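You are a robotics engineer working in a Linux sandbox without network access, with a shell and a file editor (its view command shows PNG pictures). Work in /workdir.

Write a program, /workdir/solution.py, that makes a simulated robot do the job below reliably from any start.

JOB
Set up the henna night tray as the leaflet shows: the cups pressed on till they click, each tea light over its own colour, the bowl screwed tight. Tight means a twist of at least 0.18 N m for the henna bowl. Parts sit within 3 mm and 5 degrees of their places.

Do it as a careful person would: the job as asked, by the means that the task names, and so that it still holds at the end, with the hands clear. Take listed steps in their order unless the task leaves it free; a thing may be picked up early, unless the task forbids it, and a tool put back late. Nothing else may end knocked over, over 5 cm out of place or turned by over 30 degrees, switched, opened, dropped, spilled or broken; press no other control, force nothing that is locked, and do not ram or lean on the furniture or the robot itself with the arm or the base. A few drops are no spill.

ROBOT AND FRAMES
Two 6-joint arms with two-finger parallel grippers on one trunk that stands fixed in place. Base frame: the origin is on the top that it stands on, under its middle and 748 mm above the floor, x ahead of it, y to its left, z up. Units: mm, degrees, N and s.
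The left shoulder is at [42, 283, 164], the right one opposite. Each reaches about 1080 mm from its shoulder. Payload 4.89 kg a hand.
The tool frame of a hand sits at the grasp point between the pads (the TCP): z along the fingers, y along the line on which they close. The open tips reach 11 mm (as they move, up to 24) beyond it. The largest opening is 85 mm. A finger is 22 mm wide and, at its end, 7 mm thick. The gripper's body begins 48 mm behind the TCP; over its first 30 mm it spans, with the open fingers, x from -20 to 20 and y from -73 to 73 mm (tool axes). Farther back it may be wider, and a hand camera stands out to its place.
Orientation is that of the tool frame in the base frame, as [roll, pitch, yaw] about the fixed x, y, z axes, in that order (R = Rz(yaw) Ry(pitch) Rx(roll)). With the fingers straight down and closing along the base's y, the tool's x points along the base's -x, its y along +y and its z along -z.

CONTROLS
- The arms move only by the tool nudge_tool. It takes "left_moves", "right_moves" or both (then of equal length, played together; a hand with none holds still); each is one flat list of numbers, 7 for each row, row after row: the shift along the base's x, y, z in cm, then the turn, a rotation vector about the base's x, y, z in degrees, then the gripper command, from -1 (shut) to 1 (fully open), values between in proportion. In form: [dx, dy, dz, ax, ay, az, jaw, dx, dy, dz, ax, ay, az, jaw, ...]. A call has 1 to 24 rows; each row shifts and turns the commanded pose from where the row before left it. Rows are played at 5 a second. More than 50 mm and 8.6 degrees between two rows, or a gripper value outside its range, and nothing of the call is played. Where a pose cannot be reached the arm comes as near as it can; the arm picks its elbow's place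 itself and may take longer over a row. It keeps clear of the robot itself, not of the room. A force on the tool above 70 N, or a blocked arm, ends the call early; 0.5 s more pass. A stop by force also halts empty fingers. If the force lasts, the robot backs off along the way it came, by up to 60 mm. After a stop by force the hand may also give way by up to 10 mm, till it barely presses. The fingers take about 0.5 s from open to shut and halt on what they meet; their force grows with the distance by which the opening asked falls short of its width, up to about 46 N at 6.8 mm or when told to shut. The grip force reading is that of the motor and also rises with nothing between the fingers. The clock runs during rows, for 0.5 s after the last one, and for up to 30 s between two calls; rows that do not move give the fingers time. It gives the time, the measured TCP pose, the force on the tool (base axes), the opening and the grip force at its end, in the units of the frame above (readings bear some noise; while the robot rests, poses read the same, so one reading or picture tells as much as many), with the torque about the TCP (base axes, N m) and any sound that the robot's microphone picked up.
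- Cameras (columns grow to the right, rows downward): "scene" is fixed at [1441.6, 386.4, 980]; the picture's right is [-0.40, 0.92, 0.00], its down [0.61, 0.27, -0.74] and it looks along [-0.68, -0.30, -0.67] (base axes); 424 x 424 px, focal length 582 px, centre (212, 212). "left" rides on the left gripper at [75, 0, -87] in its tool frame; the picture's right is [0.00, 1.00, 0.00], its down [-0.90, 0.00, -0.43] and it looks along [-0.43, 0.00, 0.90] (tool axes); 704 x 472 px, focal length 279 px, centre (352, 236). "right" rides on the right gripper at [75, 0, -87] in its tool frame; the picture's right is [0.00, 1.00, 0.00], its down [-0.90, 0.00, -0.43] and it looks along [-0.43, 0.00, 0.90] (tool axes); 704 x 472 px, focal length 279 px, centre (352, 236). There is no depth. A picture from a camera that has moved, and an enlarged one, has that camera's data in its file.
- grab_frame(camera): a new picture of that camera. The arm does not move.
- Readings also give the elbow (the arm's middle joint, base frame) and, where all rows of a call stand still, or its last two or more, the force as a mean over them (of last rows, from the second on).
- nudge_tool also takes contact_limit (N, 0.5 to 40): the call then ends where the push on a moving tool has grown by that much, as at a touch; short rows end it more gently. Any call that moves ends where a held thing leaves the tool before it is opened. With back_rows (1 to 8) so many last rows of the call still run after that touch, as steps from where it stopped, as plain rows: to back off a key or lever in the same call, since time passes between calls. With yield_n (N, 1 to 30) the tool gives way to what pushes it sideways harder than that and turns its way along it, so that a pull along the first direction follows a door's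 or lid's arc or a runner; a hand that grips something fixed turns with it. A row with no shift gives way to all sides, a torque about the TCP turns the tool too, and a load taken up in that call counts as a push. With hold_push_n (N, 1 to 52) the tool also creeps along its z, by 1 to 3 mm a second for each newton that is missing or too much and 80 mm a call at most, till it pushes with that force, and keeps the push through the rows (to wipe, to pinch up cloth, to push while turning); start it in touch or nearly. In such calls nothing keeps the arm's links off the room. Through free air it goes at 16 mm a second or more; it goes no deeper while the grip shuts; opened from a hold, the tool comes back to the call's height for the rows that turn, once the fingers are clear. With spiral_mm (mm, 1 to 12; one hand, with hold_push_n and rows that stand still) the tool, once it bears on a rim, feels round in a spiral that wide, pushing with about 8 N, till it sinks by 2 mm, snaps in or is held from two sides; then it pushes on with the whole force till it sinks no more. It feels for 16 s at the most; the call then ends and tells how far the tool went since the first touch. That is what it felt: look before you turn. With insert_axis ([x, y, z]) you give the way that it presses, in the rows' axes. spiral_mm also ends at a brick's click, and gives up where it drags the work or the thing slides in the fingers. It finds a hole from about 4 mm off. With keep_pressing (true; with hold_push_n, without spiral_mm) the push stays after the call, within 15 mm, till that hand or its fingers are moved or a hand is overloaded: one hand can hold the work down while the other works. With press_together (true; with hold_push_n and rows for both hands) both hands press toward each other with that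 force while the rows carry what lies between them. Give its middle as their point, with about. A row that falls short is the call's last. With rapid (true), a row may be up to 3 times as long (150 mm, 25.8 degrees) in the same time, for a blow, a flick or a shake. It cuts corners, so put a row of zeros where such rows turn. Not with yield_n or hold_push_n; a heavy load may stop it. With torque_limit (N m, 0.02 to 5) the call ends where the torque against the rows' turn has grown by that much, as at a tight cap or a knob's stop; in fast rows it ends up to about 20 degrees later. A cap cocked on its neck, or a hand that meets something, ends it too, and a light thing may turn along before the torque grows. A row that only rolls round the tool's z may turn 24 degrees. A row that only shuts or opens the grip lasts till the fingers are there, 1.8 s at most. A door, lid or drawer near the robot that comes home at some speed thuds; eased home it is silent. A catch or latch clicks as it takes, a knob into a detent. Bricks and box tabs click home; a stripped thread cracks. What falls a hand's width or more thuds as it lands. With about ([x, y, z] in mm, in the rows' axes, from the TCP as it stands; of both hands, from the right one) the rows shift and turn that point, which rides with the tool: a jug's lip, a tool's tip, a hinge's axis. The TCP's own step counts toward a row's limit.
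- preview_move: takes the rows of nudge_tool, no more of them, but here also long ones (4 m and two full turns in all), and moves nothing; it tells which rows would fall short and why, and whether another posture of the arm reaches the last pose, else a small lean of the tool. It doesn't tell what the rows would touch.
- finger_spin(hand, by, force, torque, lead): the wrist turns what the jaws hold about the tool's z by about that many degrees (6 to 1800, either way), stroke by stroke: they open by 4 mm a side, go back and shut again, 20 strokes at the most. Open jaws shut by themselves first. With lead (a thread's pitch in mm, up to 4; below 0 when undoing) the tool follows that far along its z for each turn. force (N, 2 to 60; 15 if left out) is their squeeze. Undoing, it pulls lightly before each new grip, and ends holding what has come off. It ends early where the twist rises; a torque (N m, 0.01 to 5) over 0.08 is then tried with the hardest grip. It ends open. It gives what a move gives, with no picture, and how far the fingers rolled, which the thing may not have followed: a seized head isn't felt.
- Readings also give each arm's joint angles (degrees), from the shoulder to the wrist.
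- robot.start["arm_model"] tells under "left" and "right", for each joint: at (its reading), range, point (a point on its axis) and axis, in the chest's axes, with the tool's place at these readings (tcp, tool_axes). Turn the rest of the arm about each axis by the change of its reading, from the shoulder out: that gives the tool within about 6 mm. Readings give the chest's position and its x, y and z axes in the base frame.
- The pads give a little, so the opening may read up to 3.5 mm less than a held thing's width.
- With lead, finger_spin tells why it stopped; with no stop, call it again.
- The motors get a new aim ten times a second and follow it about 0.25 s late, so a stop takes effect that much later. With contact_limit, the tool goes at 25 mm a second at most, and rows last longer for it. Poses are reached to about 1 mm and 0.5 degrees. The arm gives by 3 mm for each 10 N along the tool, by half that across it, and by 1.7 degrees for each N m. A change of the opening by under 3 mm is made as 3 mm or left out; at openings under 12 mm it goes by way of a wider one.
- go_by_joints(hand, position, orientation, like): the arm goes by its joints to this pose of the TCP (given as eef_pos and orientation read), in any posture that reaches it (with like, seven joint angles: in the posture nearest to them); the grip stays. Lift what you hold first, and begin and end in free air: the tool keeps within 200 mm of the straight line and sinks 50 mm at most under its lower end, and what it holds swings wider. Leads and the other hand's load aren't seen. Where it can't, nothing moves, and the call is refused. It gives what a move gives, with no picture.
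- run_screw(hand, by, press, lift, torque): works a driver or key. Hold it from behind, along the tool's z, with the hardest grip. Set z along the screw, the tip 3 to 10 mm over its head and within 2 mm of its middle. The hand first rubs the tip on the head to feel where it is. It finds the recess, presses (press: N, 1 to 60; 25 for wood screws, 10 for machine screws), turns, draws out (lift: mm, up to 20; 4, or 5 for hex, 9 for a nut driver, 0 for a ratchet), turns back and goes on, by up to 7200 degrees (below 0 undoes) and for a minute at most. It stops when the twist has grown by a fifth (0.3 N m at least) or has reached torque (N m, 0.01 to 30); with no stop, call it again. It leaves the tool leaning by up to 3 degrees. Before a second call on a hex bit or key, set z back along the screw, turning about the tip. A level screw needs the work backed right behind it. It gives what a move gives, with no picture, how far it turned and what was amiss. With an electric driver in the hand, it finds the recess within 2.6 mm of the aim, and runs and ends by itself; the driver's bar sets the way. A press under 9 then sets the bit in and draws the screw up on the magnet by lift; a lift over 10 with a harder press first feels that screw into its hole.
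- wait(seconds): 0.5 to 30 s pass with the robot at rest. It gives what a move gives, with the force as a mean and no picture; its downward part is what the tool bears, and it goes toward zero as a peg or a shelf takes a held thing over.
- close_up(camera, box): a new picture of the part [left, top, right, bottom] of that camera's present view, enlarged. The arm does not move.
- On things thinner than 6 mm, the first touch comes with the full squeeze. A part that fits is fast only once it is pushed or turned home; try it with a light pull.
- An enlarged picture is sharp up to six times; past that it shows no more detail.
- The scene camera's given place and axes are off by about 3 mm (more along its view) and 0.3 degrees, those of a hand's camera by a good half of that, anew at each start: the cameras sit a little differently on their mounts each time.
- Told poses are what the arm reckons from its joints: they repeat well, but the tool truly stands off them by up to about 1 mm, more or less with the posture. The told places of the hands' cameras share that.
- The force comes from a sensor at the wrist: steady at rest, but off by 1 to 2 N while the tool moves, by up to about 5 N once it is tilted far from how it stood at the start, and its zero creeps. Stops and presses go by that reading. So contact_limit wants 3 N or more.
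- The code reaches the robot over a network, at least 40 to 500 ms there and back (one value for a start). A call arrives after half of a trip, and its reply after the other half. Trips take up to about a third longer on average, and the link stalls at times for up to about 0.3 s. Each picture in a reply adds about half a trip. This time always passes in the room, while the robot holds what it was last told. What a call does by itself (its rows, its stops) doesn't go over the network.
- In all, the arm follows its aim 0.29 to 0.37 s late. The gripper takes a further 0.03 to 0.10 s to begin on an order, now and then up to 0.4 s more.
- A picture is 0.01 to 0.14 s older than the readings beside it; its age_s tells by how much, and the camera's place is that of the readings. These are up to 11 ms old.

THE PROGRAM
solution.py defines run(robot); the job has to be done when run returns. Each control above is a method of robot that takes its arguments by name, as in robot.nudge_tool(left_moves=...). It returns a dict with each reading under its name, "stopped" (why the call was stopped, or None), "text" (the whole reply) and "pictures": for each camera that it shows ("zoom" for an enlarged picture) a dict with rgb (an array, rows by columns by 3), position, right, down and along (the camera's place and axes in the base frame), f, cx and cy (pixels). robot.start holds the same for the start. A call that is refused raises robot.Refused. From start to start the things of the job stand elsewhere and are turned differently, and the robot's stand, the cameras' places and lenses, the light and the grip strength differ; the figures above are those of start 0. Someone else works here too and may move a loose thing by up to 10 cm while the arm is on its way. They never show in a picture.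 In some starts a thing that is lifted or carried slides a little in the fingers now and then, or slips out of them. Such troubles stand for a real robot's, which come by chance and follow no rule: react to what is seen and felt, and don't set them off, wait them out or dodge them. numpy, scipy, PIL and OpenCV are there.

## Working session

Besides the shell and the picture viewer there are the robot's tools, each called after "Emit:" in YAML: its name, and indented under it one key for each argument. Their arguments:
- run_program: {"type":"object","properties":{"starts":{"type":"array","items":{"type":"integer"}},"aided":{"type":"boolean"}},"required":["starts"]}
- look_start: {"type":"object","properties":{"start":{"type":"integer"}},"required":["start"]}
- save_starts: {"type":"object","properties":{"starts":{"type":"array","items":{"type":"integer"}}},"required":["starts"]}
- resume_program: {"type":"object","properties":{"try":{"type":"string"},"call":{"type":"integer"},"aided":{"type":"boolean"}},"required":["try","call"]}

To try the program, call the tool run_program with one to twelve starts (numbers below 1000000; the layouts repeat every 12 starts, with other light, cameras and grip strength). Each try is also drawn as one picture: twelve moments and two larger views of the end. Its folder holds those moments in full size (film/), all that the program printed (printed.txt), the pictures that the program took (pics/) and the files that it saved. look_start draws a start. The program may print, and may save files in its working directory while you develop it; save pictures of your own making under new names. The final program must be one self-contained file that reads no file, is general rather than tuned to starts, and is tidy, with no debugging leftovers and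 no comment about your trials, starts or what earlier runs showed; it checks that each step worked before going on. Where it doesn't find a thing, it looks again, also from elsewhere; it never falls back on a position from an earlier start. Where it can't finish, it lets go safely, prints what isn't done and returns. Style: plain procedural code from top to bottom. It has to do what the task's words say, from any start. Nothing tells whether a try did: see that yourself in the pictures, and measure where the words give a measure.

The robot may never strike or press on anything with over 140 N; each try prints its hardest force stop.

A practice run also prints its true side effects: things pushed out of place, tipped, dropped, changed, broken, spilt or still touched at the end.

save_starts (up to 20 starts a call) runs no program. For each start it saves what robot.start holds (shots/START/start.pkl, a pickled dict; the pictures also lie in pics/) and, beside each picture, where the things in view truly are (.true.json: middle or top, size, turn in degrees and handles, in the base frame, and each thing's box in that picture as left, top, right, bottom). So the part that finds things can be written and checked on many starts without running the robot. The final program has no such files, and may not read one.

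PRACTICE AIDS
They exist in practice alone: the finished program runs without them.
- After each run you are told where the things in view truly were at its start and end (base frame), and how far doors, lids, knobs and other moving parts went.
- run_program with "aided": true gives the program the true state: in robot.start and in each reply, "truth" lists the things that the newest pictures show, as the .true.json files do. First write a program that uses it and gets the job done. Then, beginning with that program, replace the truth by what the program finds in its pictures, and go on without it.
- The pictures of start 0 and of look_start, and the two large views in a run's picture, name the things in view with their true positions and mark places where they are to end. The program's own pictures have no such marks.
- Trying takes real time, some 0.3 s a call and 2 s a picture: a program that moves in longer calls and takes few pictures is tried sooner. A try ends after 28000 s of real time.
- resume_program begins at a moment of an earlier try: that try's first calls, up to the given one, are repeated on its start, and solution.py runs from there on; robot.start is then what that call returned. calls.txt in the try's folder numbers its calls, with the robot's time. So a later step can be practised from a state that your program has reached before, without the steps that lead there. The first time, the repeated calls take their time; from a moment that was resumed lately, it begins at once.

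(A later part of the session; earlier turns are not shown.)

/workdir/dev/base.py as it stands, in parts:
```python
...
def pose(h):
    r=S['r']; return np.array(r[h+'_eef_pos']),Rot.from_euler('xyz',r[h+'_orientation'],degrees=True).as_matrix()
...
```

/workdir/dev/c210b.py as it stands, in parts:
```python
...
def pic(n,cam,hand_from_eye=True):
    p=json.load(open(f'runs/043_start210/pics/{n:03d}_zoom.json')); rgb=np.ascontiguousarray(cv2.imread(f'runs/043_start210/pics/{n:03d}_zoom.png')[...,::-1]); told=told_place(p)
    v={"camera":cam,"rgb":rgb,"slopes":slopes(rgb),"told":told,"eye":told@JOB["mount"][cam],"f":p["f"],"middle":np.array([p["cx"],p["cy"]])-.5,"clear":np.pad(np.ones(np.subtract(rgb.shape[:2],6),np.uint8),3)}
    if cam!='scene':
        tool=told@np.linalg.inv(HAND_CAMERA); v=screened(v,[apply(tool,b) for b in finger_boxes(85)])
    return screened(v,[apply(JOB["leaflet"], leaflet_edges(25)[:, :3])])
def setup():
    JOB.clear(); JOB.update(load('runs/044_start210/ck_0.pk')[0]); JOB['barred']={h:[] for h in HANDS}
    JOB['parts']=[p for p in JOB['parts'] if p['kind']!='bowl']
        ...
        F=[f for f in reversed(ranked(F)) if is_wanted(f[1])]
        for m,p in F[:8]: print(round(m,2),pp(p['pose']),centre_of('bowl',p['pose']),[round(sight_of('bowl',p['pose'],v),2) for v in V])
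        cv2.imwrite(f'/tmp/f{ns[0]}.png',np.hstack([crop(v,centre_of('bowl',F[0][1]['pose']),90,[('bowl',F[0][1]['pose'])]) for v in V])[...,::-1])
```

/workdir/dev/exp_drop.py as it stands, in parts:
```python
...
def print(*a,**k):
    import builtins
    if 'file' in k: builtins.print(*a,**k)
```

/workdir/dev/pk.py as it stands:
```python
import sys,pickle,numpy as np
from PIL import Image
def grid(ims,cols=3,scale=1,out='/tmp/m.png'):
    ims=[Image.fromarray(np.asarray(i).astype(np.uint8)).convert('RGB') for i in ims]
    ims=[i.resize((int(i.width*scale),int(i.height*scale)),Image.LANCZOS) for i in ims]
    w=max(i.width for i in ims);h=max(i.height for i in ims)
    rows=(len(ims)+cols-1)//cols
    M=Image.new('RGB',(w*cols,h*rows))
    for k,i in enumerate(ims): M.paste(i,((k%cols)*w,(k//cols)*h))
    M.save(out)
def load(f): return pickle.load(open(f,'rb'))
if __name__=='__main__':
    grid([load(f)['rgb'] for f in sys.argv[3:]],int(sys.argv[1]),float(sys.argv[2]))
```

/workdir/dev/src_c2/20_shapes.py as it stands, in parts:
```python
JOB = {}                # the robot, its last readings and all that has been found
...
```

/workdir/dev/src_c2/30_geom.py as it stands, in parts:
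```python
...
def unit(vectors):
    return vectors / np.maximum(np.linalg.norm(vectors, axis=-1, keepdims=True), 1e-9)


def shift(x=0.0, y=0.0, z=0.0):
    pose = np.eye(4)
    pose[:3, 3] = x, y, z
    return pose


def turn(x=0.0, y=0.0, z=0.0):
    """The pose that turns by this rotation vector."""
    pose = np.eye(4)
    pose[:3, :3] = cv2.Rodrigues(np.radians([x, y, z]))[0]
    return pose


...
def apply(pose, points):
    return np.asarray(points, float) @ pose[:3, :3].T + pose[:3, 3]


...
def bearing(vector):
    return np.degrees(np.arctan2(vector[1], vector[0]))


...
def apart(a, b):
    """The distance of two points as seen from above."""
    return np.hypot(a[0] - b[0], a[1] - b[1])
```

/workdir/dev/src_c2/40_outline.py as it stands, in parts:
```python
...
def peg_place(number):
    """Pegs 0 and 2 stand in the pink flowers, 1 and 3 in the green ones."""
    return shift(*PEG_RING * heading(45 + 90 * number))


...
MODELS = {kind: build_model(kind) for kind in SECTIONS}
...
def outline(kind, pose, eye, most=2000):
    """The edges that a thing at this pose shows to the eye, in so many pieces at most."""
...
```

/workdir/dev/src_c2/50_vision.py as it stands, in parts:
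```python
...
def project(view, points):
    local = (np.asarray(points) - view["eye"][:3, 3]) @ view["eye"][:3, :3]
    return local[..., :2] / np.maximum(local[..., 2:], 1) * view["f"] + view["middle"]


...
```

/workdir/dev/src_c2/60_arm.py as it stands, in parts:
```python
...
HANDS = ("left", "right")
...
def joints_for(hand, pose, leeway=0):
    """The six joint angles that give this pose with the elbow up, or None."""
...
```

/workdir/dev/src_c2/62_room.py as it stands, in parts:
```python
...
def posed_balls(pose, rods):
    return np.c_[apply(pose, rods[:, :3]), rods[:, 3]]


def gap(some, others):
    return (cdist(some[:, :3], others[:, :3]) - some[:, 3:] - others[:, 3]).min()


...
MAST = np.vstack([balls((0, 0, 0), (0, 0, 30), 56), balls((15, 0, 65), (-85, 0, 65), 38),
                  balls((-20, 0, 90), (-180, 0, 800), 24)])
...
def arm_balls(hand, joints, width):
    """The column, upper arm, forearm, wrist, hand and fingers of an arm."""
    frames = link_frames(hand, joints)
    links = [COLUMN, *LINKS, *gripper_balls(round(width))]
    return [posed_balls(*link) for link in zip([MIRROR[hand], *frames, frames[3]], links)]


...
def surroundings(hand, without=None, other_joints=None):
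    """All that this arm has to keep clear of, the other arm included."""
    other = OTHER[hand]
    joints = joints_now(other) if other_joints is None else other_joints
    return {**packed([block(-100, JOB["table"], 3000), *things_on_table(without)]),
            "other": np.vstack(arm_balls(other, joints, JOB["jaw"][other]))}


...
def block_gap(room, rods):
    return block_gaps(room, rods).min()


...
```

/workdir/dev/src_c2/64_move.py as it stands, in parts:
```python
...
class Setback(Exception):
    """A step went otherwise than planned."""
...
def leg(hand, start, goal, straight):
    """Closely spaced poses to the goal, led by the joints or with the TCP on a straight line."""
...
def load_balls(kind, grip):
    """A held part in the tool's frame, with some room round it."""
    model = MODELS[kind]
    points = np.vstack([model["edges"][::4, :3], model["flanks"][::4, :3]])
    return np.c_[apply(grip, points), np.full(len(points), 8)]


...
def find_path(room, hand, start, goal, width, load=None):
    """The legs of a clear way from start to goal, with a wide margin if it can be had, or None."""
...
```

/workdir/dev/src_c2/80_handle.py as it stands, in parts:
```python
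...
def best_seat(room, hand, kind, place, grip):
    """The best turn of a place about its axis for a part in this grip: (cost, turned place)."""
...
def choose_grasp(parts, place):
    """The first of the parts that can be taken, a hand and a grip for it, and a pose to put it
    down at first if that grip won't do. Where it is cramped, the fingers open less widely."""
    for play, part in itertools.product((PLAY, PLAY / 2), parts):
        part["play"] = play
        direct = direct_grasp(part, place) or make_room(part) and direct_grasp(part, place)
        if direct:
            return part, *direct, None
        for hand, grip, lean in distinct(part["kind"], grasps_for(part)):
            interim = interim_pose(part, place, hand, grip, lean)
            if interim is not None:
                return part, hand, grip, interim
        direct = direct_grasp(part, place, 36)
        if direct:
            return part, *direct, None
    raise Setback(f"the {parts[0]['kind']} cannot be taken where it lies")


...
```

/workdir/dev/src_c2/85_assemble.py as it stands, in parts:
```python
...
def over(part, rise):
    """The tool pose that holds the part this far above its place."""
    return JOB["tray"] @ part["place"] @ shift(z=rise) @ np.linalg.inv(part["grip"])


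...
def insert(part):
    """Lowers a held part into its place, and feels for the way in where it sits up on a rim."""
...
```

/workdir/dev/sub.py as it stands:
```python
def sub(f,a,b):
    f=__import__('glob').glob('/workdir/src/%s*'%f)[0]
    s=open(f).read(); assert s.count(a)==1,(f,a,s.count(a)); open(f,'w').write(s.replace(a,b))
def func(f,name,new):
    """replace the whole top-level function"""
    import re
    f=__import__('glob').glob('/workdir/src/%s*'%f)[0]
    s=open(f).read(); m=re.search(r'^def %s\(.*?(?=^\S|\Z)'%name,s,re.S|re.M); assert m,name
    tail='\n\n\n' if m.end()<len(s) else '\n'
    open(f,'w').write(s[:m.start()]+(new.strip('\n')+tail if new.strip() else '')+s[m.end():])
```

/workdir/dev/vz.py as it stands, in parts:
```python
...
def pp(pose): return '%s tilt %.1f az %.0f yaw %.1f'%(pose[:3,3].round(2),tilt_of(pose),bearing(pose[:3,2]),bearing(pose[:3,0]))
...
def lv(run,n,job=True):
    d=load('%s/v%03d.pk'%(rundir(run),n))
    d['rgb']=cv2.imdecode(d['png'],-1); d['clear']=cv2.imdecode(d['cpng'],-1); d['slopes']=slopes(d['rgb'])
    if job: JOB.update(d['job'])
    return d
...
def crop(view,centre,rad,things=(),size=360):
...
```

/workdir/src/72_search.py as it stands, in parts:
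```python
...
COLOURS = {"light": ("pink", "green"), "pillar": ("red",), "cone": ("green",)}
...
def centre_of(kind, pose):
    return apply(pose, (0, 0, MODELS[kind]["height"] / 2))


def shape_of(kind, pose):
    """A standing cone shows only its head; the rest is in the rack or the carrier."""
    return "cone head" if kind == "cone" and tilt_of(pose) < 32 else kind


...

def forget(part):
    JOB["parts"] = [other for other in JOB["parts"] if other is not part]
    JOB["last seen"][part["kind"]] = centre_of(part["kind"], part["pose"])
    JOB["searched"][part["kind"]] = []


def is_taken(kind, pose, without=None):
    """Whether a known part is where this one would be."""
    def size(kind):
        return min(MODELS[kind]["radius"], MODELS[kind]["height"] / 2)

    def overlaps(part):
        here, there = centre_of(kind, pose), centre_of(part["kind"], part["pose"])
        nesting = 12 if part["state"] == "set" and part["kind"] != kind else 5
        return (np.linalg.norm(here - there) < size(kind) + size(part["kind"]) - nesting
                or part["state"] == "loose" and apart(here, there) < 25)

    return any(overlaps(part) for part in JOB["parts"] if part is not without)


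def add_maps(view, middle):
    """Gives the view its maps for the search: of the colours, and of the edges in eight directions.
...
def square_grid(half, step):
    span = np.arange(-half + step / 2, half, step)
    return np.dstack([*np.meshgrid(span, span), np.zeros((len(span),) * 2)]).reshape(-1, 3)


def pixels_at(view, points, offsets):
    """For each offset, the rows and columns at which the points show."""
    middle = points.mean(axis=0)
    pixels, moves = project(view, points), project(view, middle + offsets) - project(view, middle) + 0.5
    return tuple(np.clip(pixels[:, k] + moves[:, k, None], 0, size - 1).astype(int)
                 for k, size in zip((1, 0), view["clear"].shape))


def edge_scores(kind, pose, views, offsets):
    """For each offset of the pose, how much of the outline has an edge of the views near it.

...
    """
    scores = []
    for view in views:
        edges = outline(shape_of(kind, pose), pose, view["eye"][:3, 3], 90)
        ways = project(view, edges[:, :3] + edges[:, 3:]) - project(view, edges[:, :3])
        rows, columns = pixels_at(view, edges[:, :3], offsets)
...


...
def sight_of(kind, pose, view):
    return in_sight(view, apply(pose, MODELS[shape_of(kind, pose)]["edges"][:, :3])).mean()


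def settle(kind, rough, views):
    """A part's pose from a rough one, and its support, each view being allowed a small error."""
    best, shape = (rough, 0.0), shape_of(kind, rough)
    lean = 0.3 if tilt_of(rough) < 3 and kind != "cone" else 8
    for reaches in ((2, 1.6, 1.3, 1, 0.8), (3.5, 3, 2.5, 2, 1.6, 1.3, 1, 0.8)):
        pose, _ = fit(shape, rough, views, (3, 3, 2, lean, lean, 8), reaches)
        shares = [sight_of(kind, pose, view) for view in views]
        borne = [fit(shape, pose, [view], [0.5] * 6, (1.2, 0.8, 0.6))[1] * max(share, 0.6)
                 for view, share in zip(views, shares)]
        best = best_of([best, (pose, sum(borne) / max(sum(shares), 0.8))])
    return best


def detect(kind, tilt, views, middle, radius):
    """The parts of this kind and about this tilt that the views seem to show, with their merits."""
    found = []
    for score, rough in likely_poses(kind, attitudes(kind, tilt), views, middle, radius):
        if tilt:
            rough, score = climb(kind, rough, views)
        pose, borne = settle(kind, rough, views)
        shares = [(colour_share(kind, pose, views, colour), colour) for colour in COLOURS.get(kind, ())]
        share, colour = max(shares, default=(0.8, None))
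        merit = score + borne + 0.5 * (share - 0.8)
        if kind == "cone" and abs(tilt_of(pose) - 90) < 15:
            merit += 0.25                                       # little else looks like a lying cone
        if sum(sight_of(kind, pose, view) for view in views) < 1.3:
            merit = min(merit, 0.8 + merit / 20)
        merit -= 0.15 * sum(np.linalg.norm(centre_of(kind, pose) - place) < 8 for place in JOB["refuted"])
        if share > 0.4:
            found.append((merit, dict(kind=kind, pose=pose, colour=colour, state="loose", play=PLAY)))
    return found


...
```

View /tmp/a.png

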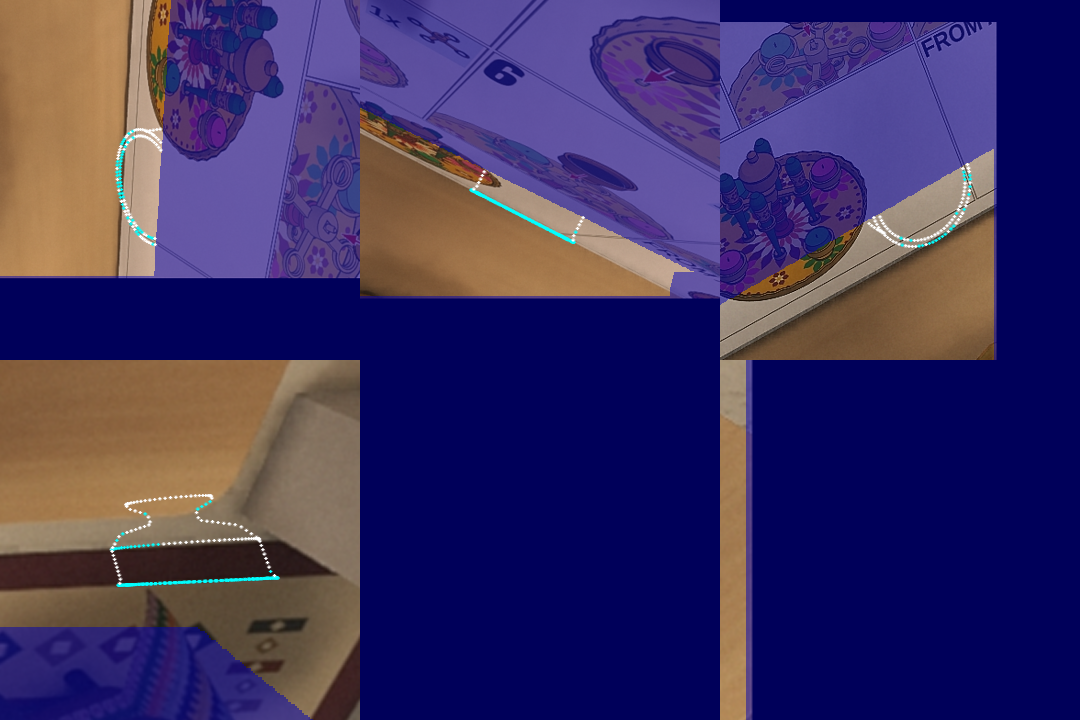

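```bash
cd /workdir; grep -n "proofs" src/85_assemble.py | head -3; grep -n "0.08" src/85_assemble.py; cat > /tmp/e.py <<'EOF'
import sys; sys.path.insert(0,'dev')
from sub import *
func('72','edge_scores','''def edge_scores(kind, pose, views, offsets):
    """For each offset of the pose, how much of the outline has an edge of the views near it.

    A brass part's rim counts for less where it is seen edge on, as any straight line fits it there.
    """
    scores = []
    for view in views:
        edges = outline(shape_of(kind, pose), pose, view["eye"][:3, 3], 90)
        ways = project(view, edges[:, :3] + edges[:, 3:]) - project(view, edges[:, :3])
        rows, columns = pixels_at(view, edges[:, :3], offsets)
        nearness = view["edges"][np.round(bearing(ways.T) / 22.5).astype(int) % 8, rows, columns]
        openness = np.median(np.abs(unit(edges[:, :3] - view["eye"][:3, 3]) @ pose[:3, 2]))
        scores.append(nearness.mean(axis=1) * (1 if kind in COLOURS else min(1, 0.4 + 4 * openness)))
    return np.mean(scores, axis=0)
''')
EOF
cp -r src dev/src_c2; ./py /tmp/e.py; ./py dev/c210b.py; ls dev | tr '\n' ' '
```

```text
161:    idle, proofs = reading(hand, "moment")[2], 0
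166:        proofs += reading(hand, "moment")[2] - idle >= TIGHT
167:        if proofs == 3:
195:    torque, lead = (0.08, 1.0) if angle > 0 else (0.25, -1.0)
[276.24  97.2   -4.05] tilt 0.0 az -104 yaw 92.1 ['[ 531.09 -238.67   -0.05] tilt 0.0 az 0 yaw 3.6', '[494.13 339.41  -0.05] tilt 0.0 az 0 yaw 3.6']
0.86 [237.66  66.14  14.15] tilt 68.8 az 1 yaw 28.2 [256.3   66.32  21.4 ] [np.float64(0.44), np.float64(0.56), np.float64(0.39)]
0.84 [230.86  11.17  20.25] tilt 55.7 az 2 yaw -0.5 [247.37  11.68  31.52] [np.float64(0.19), np.float64(0.42), np.float64(0.18)]
0.79 [229.62  12.69  21.3 ] tilt 53.8 az 0 yaw -13.4 [245.77  12.77  33.1 ] [np.float64(0.17), np.float64(0.37), np.float64(0.12)]
0.76 [233.45   3.58   6.24] tilt 47.8 az -4 yaw 15.6 [248.23   2.44  19.66] [np.float64(0.26), np.float64(0.29), np.float64(0.26)]
0.76 [233.67 -13.42  10.16] tilt 52.6 az 0 yaw -0.0 [249.57 -13.3   22.29] [np.float64(0.27), np.float64(0.34), np.float64(0.27)]
0.73 [252.65   1.76  45.06] tilt 176.4 az 164 yaw 175.0 [251.45   2.11  25.1 ] [np.float64(0.25), np.float64(0.26), np.float64(0.3)]
0.71 [234.67  -3.77   6.46] tilt 49.8 az -8 yaw -11.0 [249.78  -5.98  19.38] [np.float64(0.28), np.float64(0.31), np.float64(0.28)]
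0.7 [253.16   5.55  36.79] tilt 171.4 az -69 yaw 179.7 [254.25   2.75  17.02] [np.float64(0.32), np.float64(0.29), np.float64(0.41)]
0.85 [674.48 550.08   4.24] tilt 47.7 az 3 yaw -0.1 [689.26 550.95  17.69] [np.float64(1.0), np.float64(0.0), np.float64(0.0)]
0.84 [667.4  600.16   8.64] tilt 47.6 az 4 yaw -0.1 [682.14 601.07  22.12] [np.float64(1.0), np.float64(0.0), np.float64(0.0)]
0.62 [528.35 108.3   15.07] tilt 74.4 az 164 yaw 169.6 [509.82 113.55  20.46] [np.float64(1.0), np.float64(1.0), np.float64(1.0)]
0.58 [304.5  444.7   14.69] tilt 63.5 az -57 yaw -49.4 [314.28 429.7   23.6 ] [np.float64(0.0), np.float64(1.0), np.float64(1.0)]
0.58 [295.15 418.11  13.74] tilt 74.9 az 19 yaw 13.6 [313.41 424.37  18.96] [np.float64(0.0), np.float64(1.0), np.float64(1.0)]
0.57 [307.4  421.82  38.15] tilt 173.8 az 66 yaw 179.8 [308.27 423.8   18.27] [np.float64(0.0), np.float64(1.0), np.float64(1.0)]
0.57 [451.41  83.68   7.97] tilt 17.2 az -61 yaw -60.0 [454.23  78.5   27.08] [np.float64(1.0), np.float64(1.0), np.float64(0.15)]
0.56 [538.54  93.94   9.07] tilt 19.2 az -124 yaw -120.0 [534.89  88.46  27.95] [np.float64(1.0), np.float64(1.0), np.float64(1.0)]
base.py c140.py c140b.py c140c.py c140d.py c140e.py c140f.py c140g.py c140h.py c210.py c210b.py c26.py c29.py cases.py exp_drop.py exp_leaf.py exp_main.py exp_spin.py exp_survey.py final_a.py final_b.py final_c.py hooks.py job0.pk job1.pk job10.pk job11.pk job14.pk job15.pk job21.pk job4.pk job5.pk job6.pk job7.pk job8.pk p26.py pk.py src_a src_b src_c2 sub.py t26.py t_blocked.py t_lost.py t_plan.py t_stock.py v0.py vz.py 
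```

```bash
cd /workdir; cat > /tmp/t.py <<'EOF'
import sys; sys.path.insert(0,'dev')
from c210b import *
import vz
true=next(p for p in load('runs/044_start210/ck_0.pk')[0]['parts'] if p['kind']=='bowl')['pose']
setup()
V=[pic(37,'left'),pic(39,'left'),pic(40,'scene')]
for v in V: add_maps(v,np.array([524.,341,0])); print(v['eye'][:3,3],v['f'],v['middle'])
off=square_grid(2.25,1.5)
print([round(edge_scores('bowl',true,[v],off).max(),2) for v in V],settle('bowl',true,V)[1],[round(sight_of('bowl',true,v),2) for v in V])
print([abs(unit(centre_of('bowl',true)-v['eye'][:3,3])@true[:3,2]) for v in V])
a=np.hstack([crop(v,centre_of('bowl',true),70,[('bowl',true)]) for v in V])
W=[lv((44,'210'),n,False) for n in (14,15,16)]
for v in W: print(v['eye'][:3,3])
b=np.hstack([crop(v,centre_of('bowl',true),70,[('bowl',true)]) for v in W])
cv2.imwrite('/tmp/a.png',np.vstack([a,b])[...,::-1])
EOF
./py /tmp/t.py; cat dev/t_stock.py dev/t_lost.py
```

```text
[450.58 251.19 327.27] 336.0 [279.9 283.5]
[434.09 416.03 327.46] 336.2 [279.7 283.7]
[1020.55 -380.38  887.58] 1122.4 [-28.1 280.5]
[np.float64(0.09), np.float64(0.31), np.float32(0.37)] 0.4969322657292582 [np.float64(0.0), np.float64(1.0), np.float64(1.0)]
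[np.float64(0.043522989782793654), np.float64(0.13290350870293047), np.float64(0.1846780643521269)]
[435.11 267.68 327.27]
[434.29 416.13 326.77]
[1020.55 -380.38  887.58]
from vz import *
import time
for s in sys.argv[1:]:
  r=(8,s) if s!='15' else 7
  n=nviews(r); T=truth(r) or []; P=[]; t0=time.time()
  for k in (n-5,n-2):
    V=[lv(r,i) for i in range(k,k+3)]
    P.append((V,min((m[0][:3,3] for m in JOB['mats']),key=lambda m:apart(m,V[0]['eye'][:3,3])),260))
  JOB['parts']=[]
  h=take_stock(P)
  out=[]
  for p in JOB['parts']:
    c=centre_of(p['kind'],p['pose']); e=min([np.linalg.norm(t['centre']-c) for t in T if KN[t['name']]==p['kind']]+[99])
    if p['merit']<1.15 or e>2.5: out.append('%s %.2f e%.0f t%.0f'%(p['kind'],p['merit'],e,tilt_of(p['pose'])))
  print(s,'%.0fs'%(time.time()-t0),missing_kinds(),[x.round() for x in h[:3]],'; '.join(out))
  pickle.dump(dict(JOB),open('/workdir/dev/job%s.pk'%s,'wb'))
from cases import *
import time
from multiprocessing import Pool
def one(x):
    s,c,t=x; p,vs,mid,rad=case(24,s,c); k=p['kind']; out=['%s %d/%d off %.0f'%(k,s,c,apart(mid,t))]; t0=time.time()
    for tilt in RESTING[k]:
        f=detect(k,tilt,vs,mid,rad)
        good=[(round(m,2),round(tilt_of(q['pose'])),round(np.linalg.norm(centre_of(k,q['pose'])-t))) for m,q in f if np.linalg.norm(centre_of(k,q['pose'])-t)<15]
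        bad=[round(m,2) for m,q in f if np.linalg.norm(centre_of(k,q['pose'])-t)>=15]
        if good or max(bad,default=0)>.7: out.append('%d:%s|%s'%(tilt,max(good,default=''),max(bad,default='')))
    return ' '.join(out).replace('np.float64','').replace('(','').replace(')','').replace(', ',',')+' %.0fs'%(time.time()-t0)
if __name__=='__main__':
    for r in Pool(2).map(one,LOST): print(r)
```

View /tmp/a.png

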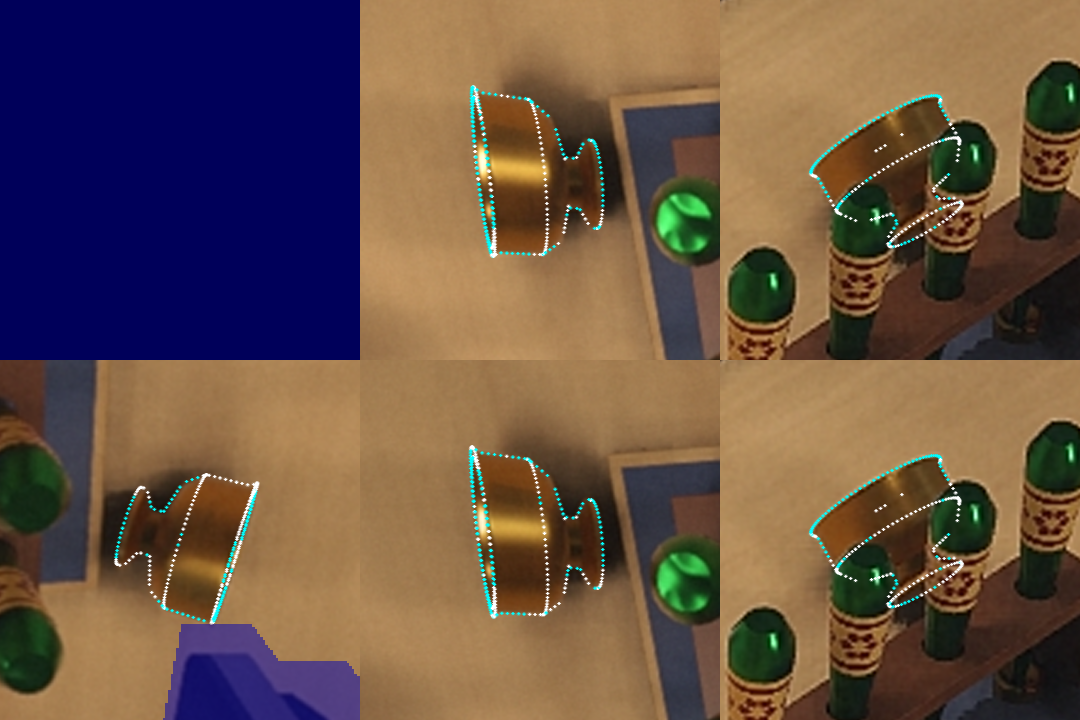

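```bash
cd /workdir; cp dev/src_c2/72_search.py src/72_search.py; cat > /tmp/e.py <<'EOF'
import sys; sys.path.insert(0,'dev')
from sub import *
sub('72','''def settle(kind, rough, views):''','''def evidence_for(kind, pose, view):
    """The share of a part that is in sight; less for a brass rim seen edge on, which any line fits."""
    openness = abs(unit(apply(pose, MODELS[kind]["edges"][:, :3]) - view["eye"][:3, 3]) @ pose[:3, 2])
    return sight_of(kind, pose, view) * (1 if kind in COLOURS else min(1, 0.3 + 7 * np.median(openness)))


def settle(kind, rough, views):''')
sub('72','''        if sum(sight_of(kind, pose, view) for view in views) < 1.3:
            merit = min(merit, 0.8 + merit / 20)
''','''        evidence = sum(evidence_for(kind, pose, view) for view in views)
        if evidence < 1.3:
            merit = min(merit, 0.45 + 0.35 * min(evidence, 1) + merit / 20)
''')
EOF
./py /tmp/e.py; sed -i 's/for m,p in F\[:8\]/for m,p in [f for k,f in enumerate(F) if all(apart(f[1]["pose"][:3,3],g[1]["pose"][:3,3])>30 for g in F[:k])][:8]/; s/round(sight_of(.bowl.,p\[.pose.\],v),2)/round(float(evidence_for("bowl",p["pose"],v)),2)/' dev/c210b.py; ./py dev/c210b.py; sed -n 61,109p src/40_outline.py; sed -n 12,37p src/20_shapes.py
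```

```text
[276.24  97.2   -4.05] tilt 0.0 az -104 yaw 92.1 ['[ 531.09 -238.67   -0.05] tilt 0.0 az 0 yaw 3.6', '[494.13 339.41  -0.05] tilt 0.0 az 0 yaw 3.6']
0.84 [237.62  66.49  14.24] tilt 68.8 az 1 yaw -12.5 [256.26  66.67  21.48] [0.44, 0.17, 0.39]
0.81 [234.64  -8.49  17.08] tilt 62.6 az 2 yaw -9.5 [252.39  -7.91  26.28] [0.3, 0.56, 0.28]
0.78 [238.98 -46.36  13.7 ] tilt 68.8 az 1 yaw -0.0 [257.62 -46.18  20.95] [0.28, 0.17, 0.37]
0.75 [285.74  14.68  18.86] tilt 81.9 az -176 yaw 153.4 [265.99  13.33  21.69] [0.17, 0.29, 0.27]
0.83 [327.89 419.09   7.77] tilt 60.0 az 175 yaw -176.4 [310.64 420.72  17.76] [0.0, 0.94, 1.0]
0.74 [582.14 347.43  18.59] tilt 58.8 az 4 yaw -3.1 [599.19 348.73  28.96] [0.34, 0.33, 1.0]
0.66 [579.81 394.13  17.01] tilt 58.2 az 4 yaw 5.0 [596.78 395.19  27.54] [0.43, 0.32, 1.0]
0.62 [528.35 108.3   15.07] tilt 74.4 az 164 yaw 169.6 [509.82 113.55  20.46] [1.0, 1.0, 1.0]
0.61 [673.4  530.79   6.67] tilt 47.6 az 3 yaw -5.4 [688.15 531.69  20.15] [0.32, 0.0, 0.0]
0.61 [663.82 611.7   11.78] tilt 47.6 az 4 yaw 0.1 [678.57 612.61  25.25] [0.31, 0.0, 0.0]
0.58 [295.15 418.11  13.74] tilt 74.9 az 19 yaw 13.6 [313.41 424.37  18.96] [0.0, 1.0, 1.0]
0.57 [451.41  83.68   7.97] tilt 17.2 az -61 yaw -60.0 [454.23  78.5   27.08] [1.0, 1.0, 0.15]
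def build_model(kind):
    """The edges that a thing always has, its flanks, and a map of its solid section."""
    section = np.array(SECTIONS[kind], float)
    edges = [circle_edge(*section[k]) for k in CREASES[kind]]
    flanks = np.vstack([line_edge((a[0], 0, a[1]), (b[0], 0, b[1]))
                        for a, b in zip(section, section[1:])])
    if kind in ("tray", "leaflet"):
        edges, flanks = [painted_edges() if kind == "tray" else leaflet_edges()], flanks[:0]
    if kind == "carrier":
        edges.append(carrier_edges())
    solid = np.zeros((1300, 320), np.uint8)
    corners = np.vstack([(-5, section[0, 1]), section, (-5, section[-1, 1])]) * 10 + (0, 20)
    cv2.fillPoly(solid, [corners.round().astype(np.int32)], 1)
    return {"edges": np.vstack(edges), "flanks": flanks[flanks[:, 5] > 0.1],
            "solid": cv2.erode(solid, np.ones((5, 5), np.uint8)) > 0,
            "radius": section[:, 0].max(), "height": section[:, 1].max()}


MODELS = {kind: build_model(kind) for kind in SECTIONS}


def hidden_by(kind, pose, points, eye):
    """Which of the points the thing at this pose hides from the eye."""
    back = np.linalg.inv(pose)
    points, eye = apply(back, points), apply(back, eye)
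    steps = 0.8 + 120 * np.linspace(0, 1, 40)[:, None] ** 2
    rays = points[:, None] + steps * unit(eye - points)[:, None]
    solid = MODELS[kind]["solid"]
    rows = np.clip(rays[..., 2] * 10 + 20.5, 0, solid.shape[0] - 1).astype(int)
    columns = np.minimum(np.hypot(rays[..., 0], rays[..., 1]) * 10 + 0.5, solid.shape[1] - 1)
    return solid[rows, columns.astype(int)].any(axis=1)


def outline(kind, pose, eye, most=2000):
    """The edges that a thing at this pose shows to the eye, in so many pieces at most."""
    model = MODELS[kind]
    x, y, z = apply(np.linalg.inv(pose), eye)
    radius, _, height, outward, _, upward = model["flanks"].T
    grazing = (radius + outward / upward * (z - height)) / max(np.hypot(x, y), 1e-6)
    edges = [model["edges"]]
    for side in (-1, 1):
        angle = np.arctan2(y, x) + side * np.arccos(np.clip(grazing, -1, 1))
        cos, sin = np.cos(angle), np.sin(angle)
        edges.append(np.c_[radius * cos, radius * sin, height,
                           outward * cos, outward * sin, upward][np.abs(grazing) < 1])
    edges = np.vstack(edges)
    edges = posed(pose, edges[::len(edges) // most + 1])
    return edges[~hidden_by(kind, pose, edges[:, :3], eye)]

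COUNTS = {"cup": 4, "light": 4, "pillar": 1, "carrier": 1, "bowl": 1, "lid": 1, "cone": 4}

# Half sections (radius, height), from the axis at the foot round to the axis at the top.
CONE_HEAD = [(9.05, 74), (9.25, 76.6), (9.4, 78.6), (10.95, 96.6), (11.1, 98.6), (11.4, 102),
             (11.5, 110.5), (7, 120)]
SECTIONS = {
    "cup": [(3.9, 7), (3.9, 0), (16, 0), (16, 2), (10, 5), (12, 8), (23.5, 13), (23.5, 22),
            (24.5, 24), (21, 24), (19.8, 22.5), (19.8, CUP_FLOOR)],
    "light": [(18, 0), (19, 1), (19, 15.5)],
    "pillar": [(7.3, 8), (7.3, 0), (17, 0), (17, 3), (11, 7), (9.5, 14), (9.5, 18), (13, 21),
               (13, 41), (9.5, 44), (9.5, 48), (11, 55), (17, 59), (17, 62), (7.3, 62), (7.3, 54)],
    "carrier": [(14, 0), (14, 17.3), (13.5, 18)],
    "bowl": [(16, 0), (16, 2), (9, 6), (9, 11), (22, 15), (27, 22), (27, 38), (28.5, 40),
             (25.4, 40), (24, 38), (24, 29.3)],
    "lid": [(23.5, 0), (23.5, 5.5), (28.5, 5.5), (28.5, 7.5), (20, 14), (6, 22), (7.5, 23.5),
            (7.5, 32), (1, 38)],
    "cone": [(1.8, 0), (4.6, 25)] + CONE_HEAD,
    "cone head": [(7.7, 60)] + CONE_HEAD,
    "tray": [(6, 0), (6, ROD_TOP)],
    "leaflet": [(0, 0), (0, 1)],
}
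# The corners of each section that show as circles.
CREASES = {"cup": (1, 2, 6, 8, 9), "light": (1, 2), "pillar": (1, 2, 13, 14), "carrier": (2,),
           "bowl": (0, 5, 7, 8), "lid": (0, 3), "cone": (0, 2, 3, 4, 5, 6, 7, 9),
           "cone head": (1, 2, 3, 4, 5, 6, 8), "tray": (), "leaflet": ()}
```

```bash
cd /workdir; cat > /tmp/e.py <<'EOF'
import sys; sys.path.insert(0,'dev')
from sub import *
sub('72','''def is_taken(kind, pose, without=None):''','''def doubt(part):
    """Forgets a part; a new find at its place will need better proof."""
    forget(part)
    JOB["refuted"].append(centre_of(part["kind"], part["pose"]))


def is_taken(kind, pose, without=None):''')
sub('80','''        forget(part)
        JOB["refuted"].append(centre_of(kind, before))
''','''        doubt(part)
''')
sub('80','''    raise Setback(f"the {parts[0]['kind']} cannot be taken''','''    doubt(parts[0])
    raise Setback(f"the {parts[0]['kind']} cannot be taken''')
EOF
./py /tmp/e.py; grep -n "no clear" -B8 -A14 runs/044_start210/log.txt | cut -c1-250 | head -60; grep -c "no clear" runs/044_start211/log.txt; for f in runs/03[4-6]*/printed.txt runs/04[23]*/printed.txt; do [ -s $f ] && echo $f $(uniq -c $f | tr '\n' ' ' | cut -c1-260); done
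```

```text
368-[241 v70 548s r823]    . nudge_ r 24  [298.2, 418.9, 259.8] [-166.9, -11.9, -15.5] F [-1.0, 0.6, 1.0] Mz -0.06 w 73.7 0.0 
369-[242 v70 550s r825]    . nudge_ r 6  [298.0, 418.3, 81.0] [-166.8, -11.8, -15.5] F [-0.2, 0.2, 0.8] Mz -0.02 w 73.7 0.0 
370-[243 v71 550s r827] = measure (<bowl  loose [328.2, 418.5, 8.5] t61.0/175 y178.8>, right, 31) -> 0.26 borne 0.80 
371-[244 v71 555s r830]    . nudge_ r 10 {'contact_limit': 5.0} [298.3, 418.7, 36.3] [-168.6, -12.1, -14.1] F [-1.0, 0.9, 0.1] Mz -0.04 w 73.7 0.1 
372-[245 v72 555s r831] = measure (<bowl  loose [328.1, 418.5, 8.8] t60.9/175 y169.5>, right, 31) -> 0.29 borne 0.83 
373-[246 v72 558s r834]    . nudge_ r 1  [298.2, 418.6, 36.3] [-168.6, -12.1, -14.1] F [-0.7, -0.1, 1.1] Mz -0.02 w 54.0 46.8 
374-[247 v72 560s r837]    . nudge_ r 2  [298.4, 418.5, 49.4] [-168.7, -12.1, -14.1] F [-0.9, 0.1, -1.0] Mz -0.05 w 54.0 46.9 
375-[247 v72 560s r837] > put_down (<bowl  held [328.1, 418.5, 8.8] t60.9/175 y169.5>, [472.5, 302.0, 4.0] t0.0/0 y165.0)
376:[247 v72 560s r837] !! put_down Setback('no clear way for the right hand') 
377-[247 v72 560s r837] > back_off (left)
378-[247 v72 560s r837] > back_off (right)
379-[248 v72 563s r841]    . nudge_ r 10 {'contact_limit': 15} [298.3, 418.4, 95.2] [-168.6, -12.1, -14.2] F [-0.7, 0.2, -1.3] Mz -0.02 w 54.0 47.0 
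380-[248 v72 563s r841] > line_up (<bowl  held [328.1, 418.5, 8.8] t60.9/175 y169.5>, [0.0, 0.0, 80.0] t0.0/0 y0.0)
381-[249 v72 569s r850]    . nudge_ r 24  [505.8, 50.2, 143.9] [179.9, 48.0, -63.7] F [-2.1, 0.7, 0.0] Mz -0.11 w 54.0 46.6 
382-[250 v72 570s r852]    . nudge_ r 1  [505.6, 50.2, 144.1] [179.9, 48.0, -63.7] F [-2.0, 0.9, -0.3] Mz -0.09 w 54.0 46.7 
383-[251 v73 570s r853] = measure_tray (v73) -> None borne 0.94 [501.6, 59.1, 0.9] t0.0/-104 y-83.3
384-[251 v73 570s r853] = measure_grip (<bowl  held [328.1, 418.5, 8.8] t60.9/175 y169.5>, v73) -> None borne 0.80 [22.8, -0.5, 33.6] t132.1/180 y164.8
385-[252 v73 572s r855]    . nudge_ r 3  [504.8, 49.7, 133.4] [179.9, 48.0, -63.7] F [-2.5, 0.7, -0.5] Mz -0.14 w 54.0 45.9 
386-[253 v73 574s r858]    . nudge_ r 3 {'contact_limit': 5} [505.4, 50.7, 125.6] [179.9, 48.0, -63.7] F [-1.4, 0.4, -0.8] Mz -0.07 w 54.0 46.5 
387-[254 v73 575s r862]    . nudge_ r 7 {'contact_limit': 5} [505.5, 50.4, 124.1] [179.6, 48.1, -64.0] F [-1.0, 0.7, -3.5] Mz -0.05 w 54.0 46.7 ['stopped in row 3 (right hand): TOUCH']
388-[254 v73 575s r862] LOWER [ 0.32 -0.01  3.71]
389-[254 v73 575s r862] > let_go (right, set)
390-[255 v73 577s r864]    . nudge_ r 1  [505.5, 50.7, 124.6] [179.9, 47.7, -63.7] F [-2.1, 0.9, 0.4] Mz -0.09 w 73.2 0.1 
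2
runs/034_start109/printed.txt 1 Setback: the right hand did not arrive (stopped in row 4 (right hand): the held thing left the tool; the commanded pose is now the measured one).
runs/034_start110/printed.txt 1 Setback: the right hand did not arrive (stopped in row 15 (right hand): the held thing left the tool; the commanded pose is now the measured one). 1 Setback: the tray is not seen well.
runs/034_start117/printed.txt 1 Setback: the pillar is no longer where it was.
runs/035_start126/printed.txt 1 Setback: the left hand did not arrive (stopped in row 4 (left hand): the held thing left the tool; the commanded pose is now the measured one).
runs/035_start129/printed.txt 1 Setback: the cup is no longer where it was.
runs/035_start130/printed.txt 1 Setback: the light is no longer where it was.
runs/035_start131/printed.txt 1 Setback: the cup is no longer where it was. 1 Setback: the cone does not come to rest over its place.
runs/036_start134/printed.txt 1 Setback: the part is not in the fingers. 1 Setback: the lid is no longer where it was.
runs/036_start138/printed.txt 1 Setback: the light is no longer where it was.
runs/036_start140/printed.txt 1 Setback: the right hand did not arrive (out of reach). 1 Setback: the light cannot be set in this grip. 1 Setback: the right hand did not arrive (out of reach). 1 Setback: the light cannot be set in this grip. 1 Setback: the rig
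runs/036_start144/printed.txt 1 Setback: the cup is no longer where it was.
runs/042_start164/printed.txt 1 Setback: the cone is no longer where it was.
runs/042_start176/printed.txt 1 Setback: the light is no longer where it was.
runs/043_start204/printed.txt 2 Setback: the left hand did not arrive (stopped in row 4 (left hand): the held thing left the tool; the commanded pose is now the measured one).
runs/043_start205/printed.txt 1 Setback: the lid is no longer where it was.
runs/043_start208/printed.txt 1 Setback: no clear way for the right hand.
runs/043_start209/printed.txt 1 Setback: the light is no longer where it was.
runs/043_start210/printed.txt 9 Setback: the bowl cannot be taken where it lies. 1 Not done: setting a bowl. 1 Not done: setting a lid. 4 Not done: setting a cone.
runs/043_start211/printed.txt 2 Setback: no clear way for the left hand.
runs/043_start214/printed.txt 1 Setback: the cup is no longer where it was.
```

```bash
cd /workdir; grep -n "no clear" -B4 -A7 runs/044_start211/log.txt | cut -c1-200 | head -40; diff dev/src_b/62_room.py src/62_room.py
```

```text
183-[121 v39 302s r437] = measure (<cup  loose [85.2, -274.2, -0.0] t0.0/63 y55.6>, left, 19) -> 0.30 borne 0.94 
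184-[122 v39 304s r440]    . nudge_ l 1  [85.2, -273.7, 35.0] [-179.8, 0.2, 55.7] F [-0.3, 0.1, -0.2] Mz -0.01 w 48.3 40.7 
185-[123 v39 306s r442]    . nudge_ l 2  [85.4, -273.6, 48.0] [-179.8, 0.2, 55.7] F [-0.1, -0.2, -0.6] Mz -0.03 w 48.3 41.0 
186-[123 v39 306s r442] > line_up (<cup  held [85.2, -274.2, -0.0] t0.0/63 y55.6>, [69.3, -69.3, 0.0] t0.0/0 y0.0)
187:[123 v39 306s r446] !! line_up Setback('no clear way for the left hand') 
188-[123 v39 306s r446] > back_off (left)
189-[124 v39 312s r454]    . nudge_ l 10 {'contact_limit': 15} [85.4, -274.1, 93.1] [-179.8, 0.2, 55.7] F [0.0, 0.0, -0.8] Mz -0.03 w 48.3 40.7 
190-[124 v39 312s r454] > back_off (right)
191-[124 v39 312s r454] > line_up (<cup  held [85.2, -274.2, -0.0] t0.0/63 y55.6>, [69.3, -69.3, 0.0] t0.0/0 y0.0)
192:[124 v39 312s r457] !! line_up Setback('no clear way for the left hand') 
193-[124 v39 312s r457] > back_off (left)
194-[125 v39 317s r464]    . nudge_ l 9 {'contact_limit': 15} [85.5, -273.7, 138.4] [-179.8, 0.2, 55.7] F [-0.3, 0.0, -0.7] Mz -0.03 w 48.3 40.7 
195-[125 v39 317s r464] > back_off (right)
196-[125 v39 317s r464] > set_aside (<cup  held [85.2, -274.2, -0.0] t0.0/63 y55.6>)
197-[125 v39 317s r464] > put_down (<cup  held [85.2, -274.2, -0.0] t0.0/63 y55.6>, [103.7, -247.6, -0.0] t0.0/0 y29.9)
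198-[126 v39 320s r469]    . nudge_ l 9  [103.8, -247.4, 59.5] [-180.0, 0.0, 30.1] F [-0.2, 0.0, 0.2] Mz 0.0 w 48.3 41.0 
199-[127 v39 322s r472]    . nudge_ l 4 {'contact_limit': 4} [103.7, -247.7, 39.8] [-179.9, 0.0, 30.1] F [-0.3, 0.0, 0.1] Mz 0.02 w 48.3 41.3 
105a106,114
> def body_gap(room, limbs):
>     """The room to spare beyond what the robot itself keeps between an arm and its body."""
>     column, upper, fore, wrist, palm, fingers = limbs
>     trunk, whole = np.vstack([column, upper]), np.vstack(limbs[1:])
>     return min(gap(wrist, trunk) - 38, gap(palm, trunk) - 34, gap(palm, fore) - 10,
>                gap(fingers, column) - 22, gap(fingers, upper) - 31,
>                gap(whole, room["other"]) - 54, gap(whole, MAST) - 8)
> 
> 
117,121c126,127
<     trunk, arm = np.vstack([column, upper]), np.vstack([fore, wrist, palm])
<     whole = np.vstack([upper, arm, fingers])
<     return min(gap(wrist, trunk) - 38, gap(palm, trunk) - 34, gap(fingers, trunk) - 22,
<                gap(palm, fore) - 10, gap(whole, room["other"]) - 54, gap(whole, MAST) - 8,
<                block_gap(room, upper), block_gap(room, arm) - 6 - margin,
---
>     return min(body_gap(room, [column, upper, fore, wrist, palm, fingers]), block_gap(room, upper),
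>                block_gap(room, np.vstack([fore, wrist, palm])) - 6 - margin,
```

```bash
cd /workdir; sed -n 199,226p runs/044_start211/log.txt | grep -v nudge | cut -c1-330; cat > dev/c211.py <<'EOF'
from vz import *
import vz,time
def why2(room,hand,pose,width,load):
    j=joints_for(hand,pose)
    if j is None: return (-100,'ik')
    column,upper,fore,wrist,palm,fingers=arm_balls(hand,j,width); L=posed_balls(pose,load); trunk=np.vstack([column,upper]); whole=np.vstack([upper,fore,wrist,palm,fingers])
    return sorted((round(float(v),1),k) for k,v in dict(wt=gap(wrist,trunk)-38,pt=gap(palm,trunk)-34,fc=gap(fingers,column)-22,fu=gap(fingers,upper)-31,lc=gap(L,column)-22,lu=gap(L,upper)-31,lo=gap(L,room['other'])-54,pf=gap(palm,fore)-10,oth=gap(whole,room["other"])-54,mast=gap(whole,MAST)-8,up=block_gap(room,upper),fore=block_gap(room,fore)-6,wr=block_gap(room,wrist)-6,palm=block_gap(room,palm)-6,fing=block_gap(room,fingers)-1,load=block_gap(room,L)-1).items())[:3]
def held(run,n,kind,hand,near):
    lv(run,n); JOB['barred']={h:[] for h in HANDS}
    part=min((p for p in JOB['parts'] if p['kind']==kind),key=lambda p:apart(p['pose'][:3,3],near))
    part.update(state='held',hand=hand,grip=np.linalg.inv(JOB['aim'][hand])@part['pose'])
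    return part,shift(z=14)@JOB['aim'][hand],surroundings(hand),load_balls(kind,part['grip'])
if __name__=='__main__':
    part,start,room,load=held((44,'211'),39,'cup','left',(85,-274))
    cost,part['place']=best_seat(room,'left','cup',peg_place(3),part['grip']); goal=over(part,22)
    print(pp(goal),joints_for('left',start),joints_for('left',goal),pp(JOB['leaflet']),pp(JOB['leaflet home']))
    for z in (0,45,90,150,200): print(why2(room,'left',shift(z=z)@start,48,load),why2(room,'left',shift(z=z)@goal,48,load))
    for p in leg('left',shift(z=45)@start,shift(z=45)@goal,True)[::3]: print(p[:3,3].round(),why2(room,'left',p,48,load))
    print(find_path(room,'left',start,goal,48,load) is not None)
    part,start,room,load=held((44,'210'),72,'bowl','right',(328,418))
    goal=shift(472.5,302,29)@turn(z=165)@np.linalg.inv(part['grip'])
    print(pp(goal),joints_for('right',start),joints_for('right',goal),joints_for('right',goal,30))
    for z in (0,45,90,150,200): print(why2(room,'right',shift(z=z)@start,54,load),why2(room,'right',shift(z=z)@goal,54,load))
EOF
./py dev/c211.py
```

```text
[128 v39 324s r475] > let_go (left, loose)
[130 v39 328s r478] > seek (cup)
[130 v39 328s r478] = choose_grasp ((<cup  loose [103.6, -248.2, 0.3] t0.2/-176 y30.0>), [69.3, -69.3, 0.0] t0.0/0 y0.0) -> (<cup  loose [103.6, -248.2, 0.3] t0.2/-176 y30.0>, left, [0.0, -0.0, 34.0] t180.0/90 y-0.0, None)  
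[130 v39 328s r478] > pick (<cup  loose [103.6, -248.2, 0.3] t0.2/-176 y30.0>, left, [0.0, -0.0, 34.0] t180.0/90 y-0.0)
[132 v40 329s r481] = measure (<cup  loose [103.3, -248.3, -0.0] t0.0/26 y30.2>, left, 19) -> 0.39 borne 0.89 
[134 v41 333s r485] = measure (<cup  loose [103.5, -247.9, -0.0] t0.0/40 y30.2>, left, 19) -> 0.38 borne 0.93 
[136 v41 337s r491] > line_up (<cup  held [103.5, -247.9, -0.0] t0.0/40 y30.2>, [69.3, -69.3, 0.0] t0.0/0 y0.0)
[138 v42 343s r502] = measure_tray (v42) -> None borne 0.83 [342.3, 43.1, -2.4] t0.0/78 y48.1
[138 v42 343s r502] = measure_grip (<cup  held [103.5, -247.9, -0.0] t0.0/40 y30.2>, v42) -> None borne 0.92 [-0.7, 0.1, 34.4] t180.0/-116 y-0.1
[141 v42 349s r509] LOWER [-0.02 -0.41  1.12]
[141 v42 349s r509] > let_go (left, set)
[144 v43 352s r514] = measure_tray (v43) -> None borne 0.80 [342.3, 43.2, -2.4] t0.0/78 y48.1
[144 v43 352s r514] SEAT True cup [0.13 0.18 0.76] 0.0 0.84
[144 v43 352s r514] > press_cup (<cup  set [440.1, 48.8, -1.6] t0.0/78 y63.1>)
[439.64  48.46  53.52] tilt 179.9 az -132 yaw 93.2 [ 76.77  36.66  86.58 123.24  89.92 -47.6 ] [ 29.73  18.12 115.91 134.02  89.92 -57.07] [273.53 197.49  -6.52] tilt 0.1 az -90 yaw 53.0 [228.88 186.7   -8.05] tilt 0.0 az 69 yaw 53.1
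[(-32.6, 'oth'), (-2.5, 'lo'), (5.0, 'load')] [(5.0, 'load'), (23.2, 'fing'), (29.0, 'palm')]
[(-26.9, 'oth'), (-2.5, 'lo'), (50.0, 'load')] [(48.4, 'fing'), (48.7, 'load'), (60.5, 'up')]
[(-5.8, 'oth'), (-2.4, 'lo'), (69.6, 'pf')] [(67.1, 'up'), (68.8, 'load'), (69.6, 'pf')]
[(-0.8, 'lo'), (11.0, 'oth'), (69.6, 'pf')] [(69.6, 'pf'), (73.7, 'up'), (104.1, 'load')]
[(13.5, 'lo'), (26.0, 'oth'), (69.6, 'pf')] [(69.6, 'pf'), (77.5, 'up'), (144.7, 'load')]
[  96. -264.   93.] [(-16.9, 'oth'), (9.3, 'lo'), (50.2, 'load')]
[ 130. -234.   94.] [(17.9, 'oth'), (34.0, 'load'), (48.1, 'lo')]
[ 163. -204.   94.] [(33.6, 'load'), (54.7, 'fing'), (57.3, 'oth')]
[ 196. -173.   95.] [(34.7, 'load'), (56.5, 'fing'), (69.6, 'pf')]
[ 229. -143.   95.] [(34.6, 'load'), (56.2, 'fing'), (69.6, 'pf')]
[ 262. -113.   96.] [(37.0, 'load'), (58.1, 'fing'), (69.6, 'pf')]
[296. -83.  96.] [(35.1, 'load'), (53.2, 'fing'), (69.6, 'pf')]
[329. -52.  97.] [(31.7, 'load'), (52.7, 'fing'), (69.6, 'pf')]
[362. -22.  97.] [(29.0, 'load'), (44.7, 'fing'), (63.7, 'palm')]
[395.   8.  98.] [(23.9, 'fing'), (24.8, 'load'), (50.6, 'palm')]
[429.  38.  98.] [(37.8, 'fing'), (47.4, 'load'), (55.2, 'palm')]
False
[480.86 297.08  68.54] tilt 132.0 az 150 yaw -30.0 [  68.15   55.68   56.01  124.98  100.16 -100.16] [  38.36   60.78   44.46   82.89   46.35 -120.72] [  38.36   60.78   44.46   82.89   46.35 -120.72]
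[(3.6, 'load'), (14.0, 'palm'), (15.3, 'wr')] [(5.9, 'up'), (16.0, 'load'), (34.7, 'fing')]
[(28.7, 'oth'), (32.7, 'load'), (38.0, 'wr')] [(12.0, 'up'), (28.5, 'load'), (39.6, 'fing')]
[(32.7, 'load'), (41.5, 'oth'), (56.7, 'mast')] [(16.3, 'up'), (33.5, 'load'), (48.4, 'fing')]
[(57.9, 'load'), (58.5, 'mast'), (68.1, 'pf')] [(16.8, 'up'), (65.3, 'load'), (69.6, 'pf')]
[(58.7, 'mast'), (68.1, 'pf'), (84.4, 'oth')] (-100, 'ik')
```

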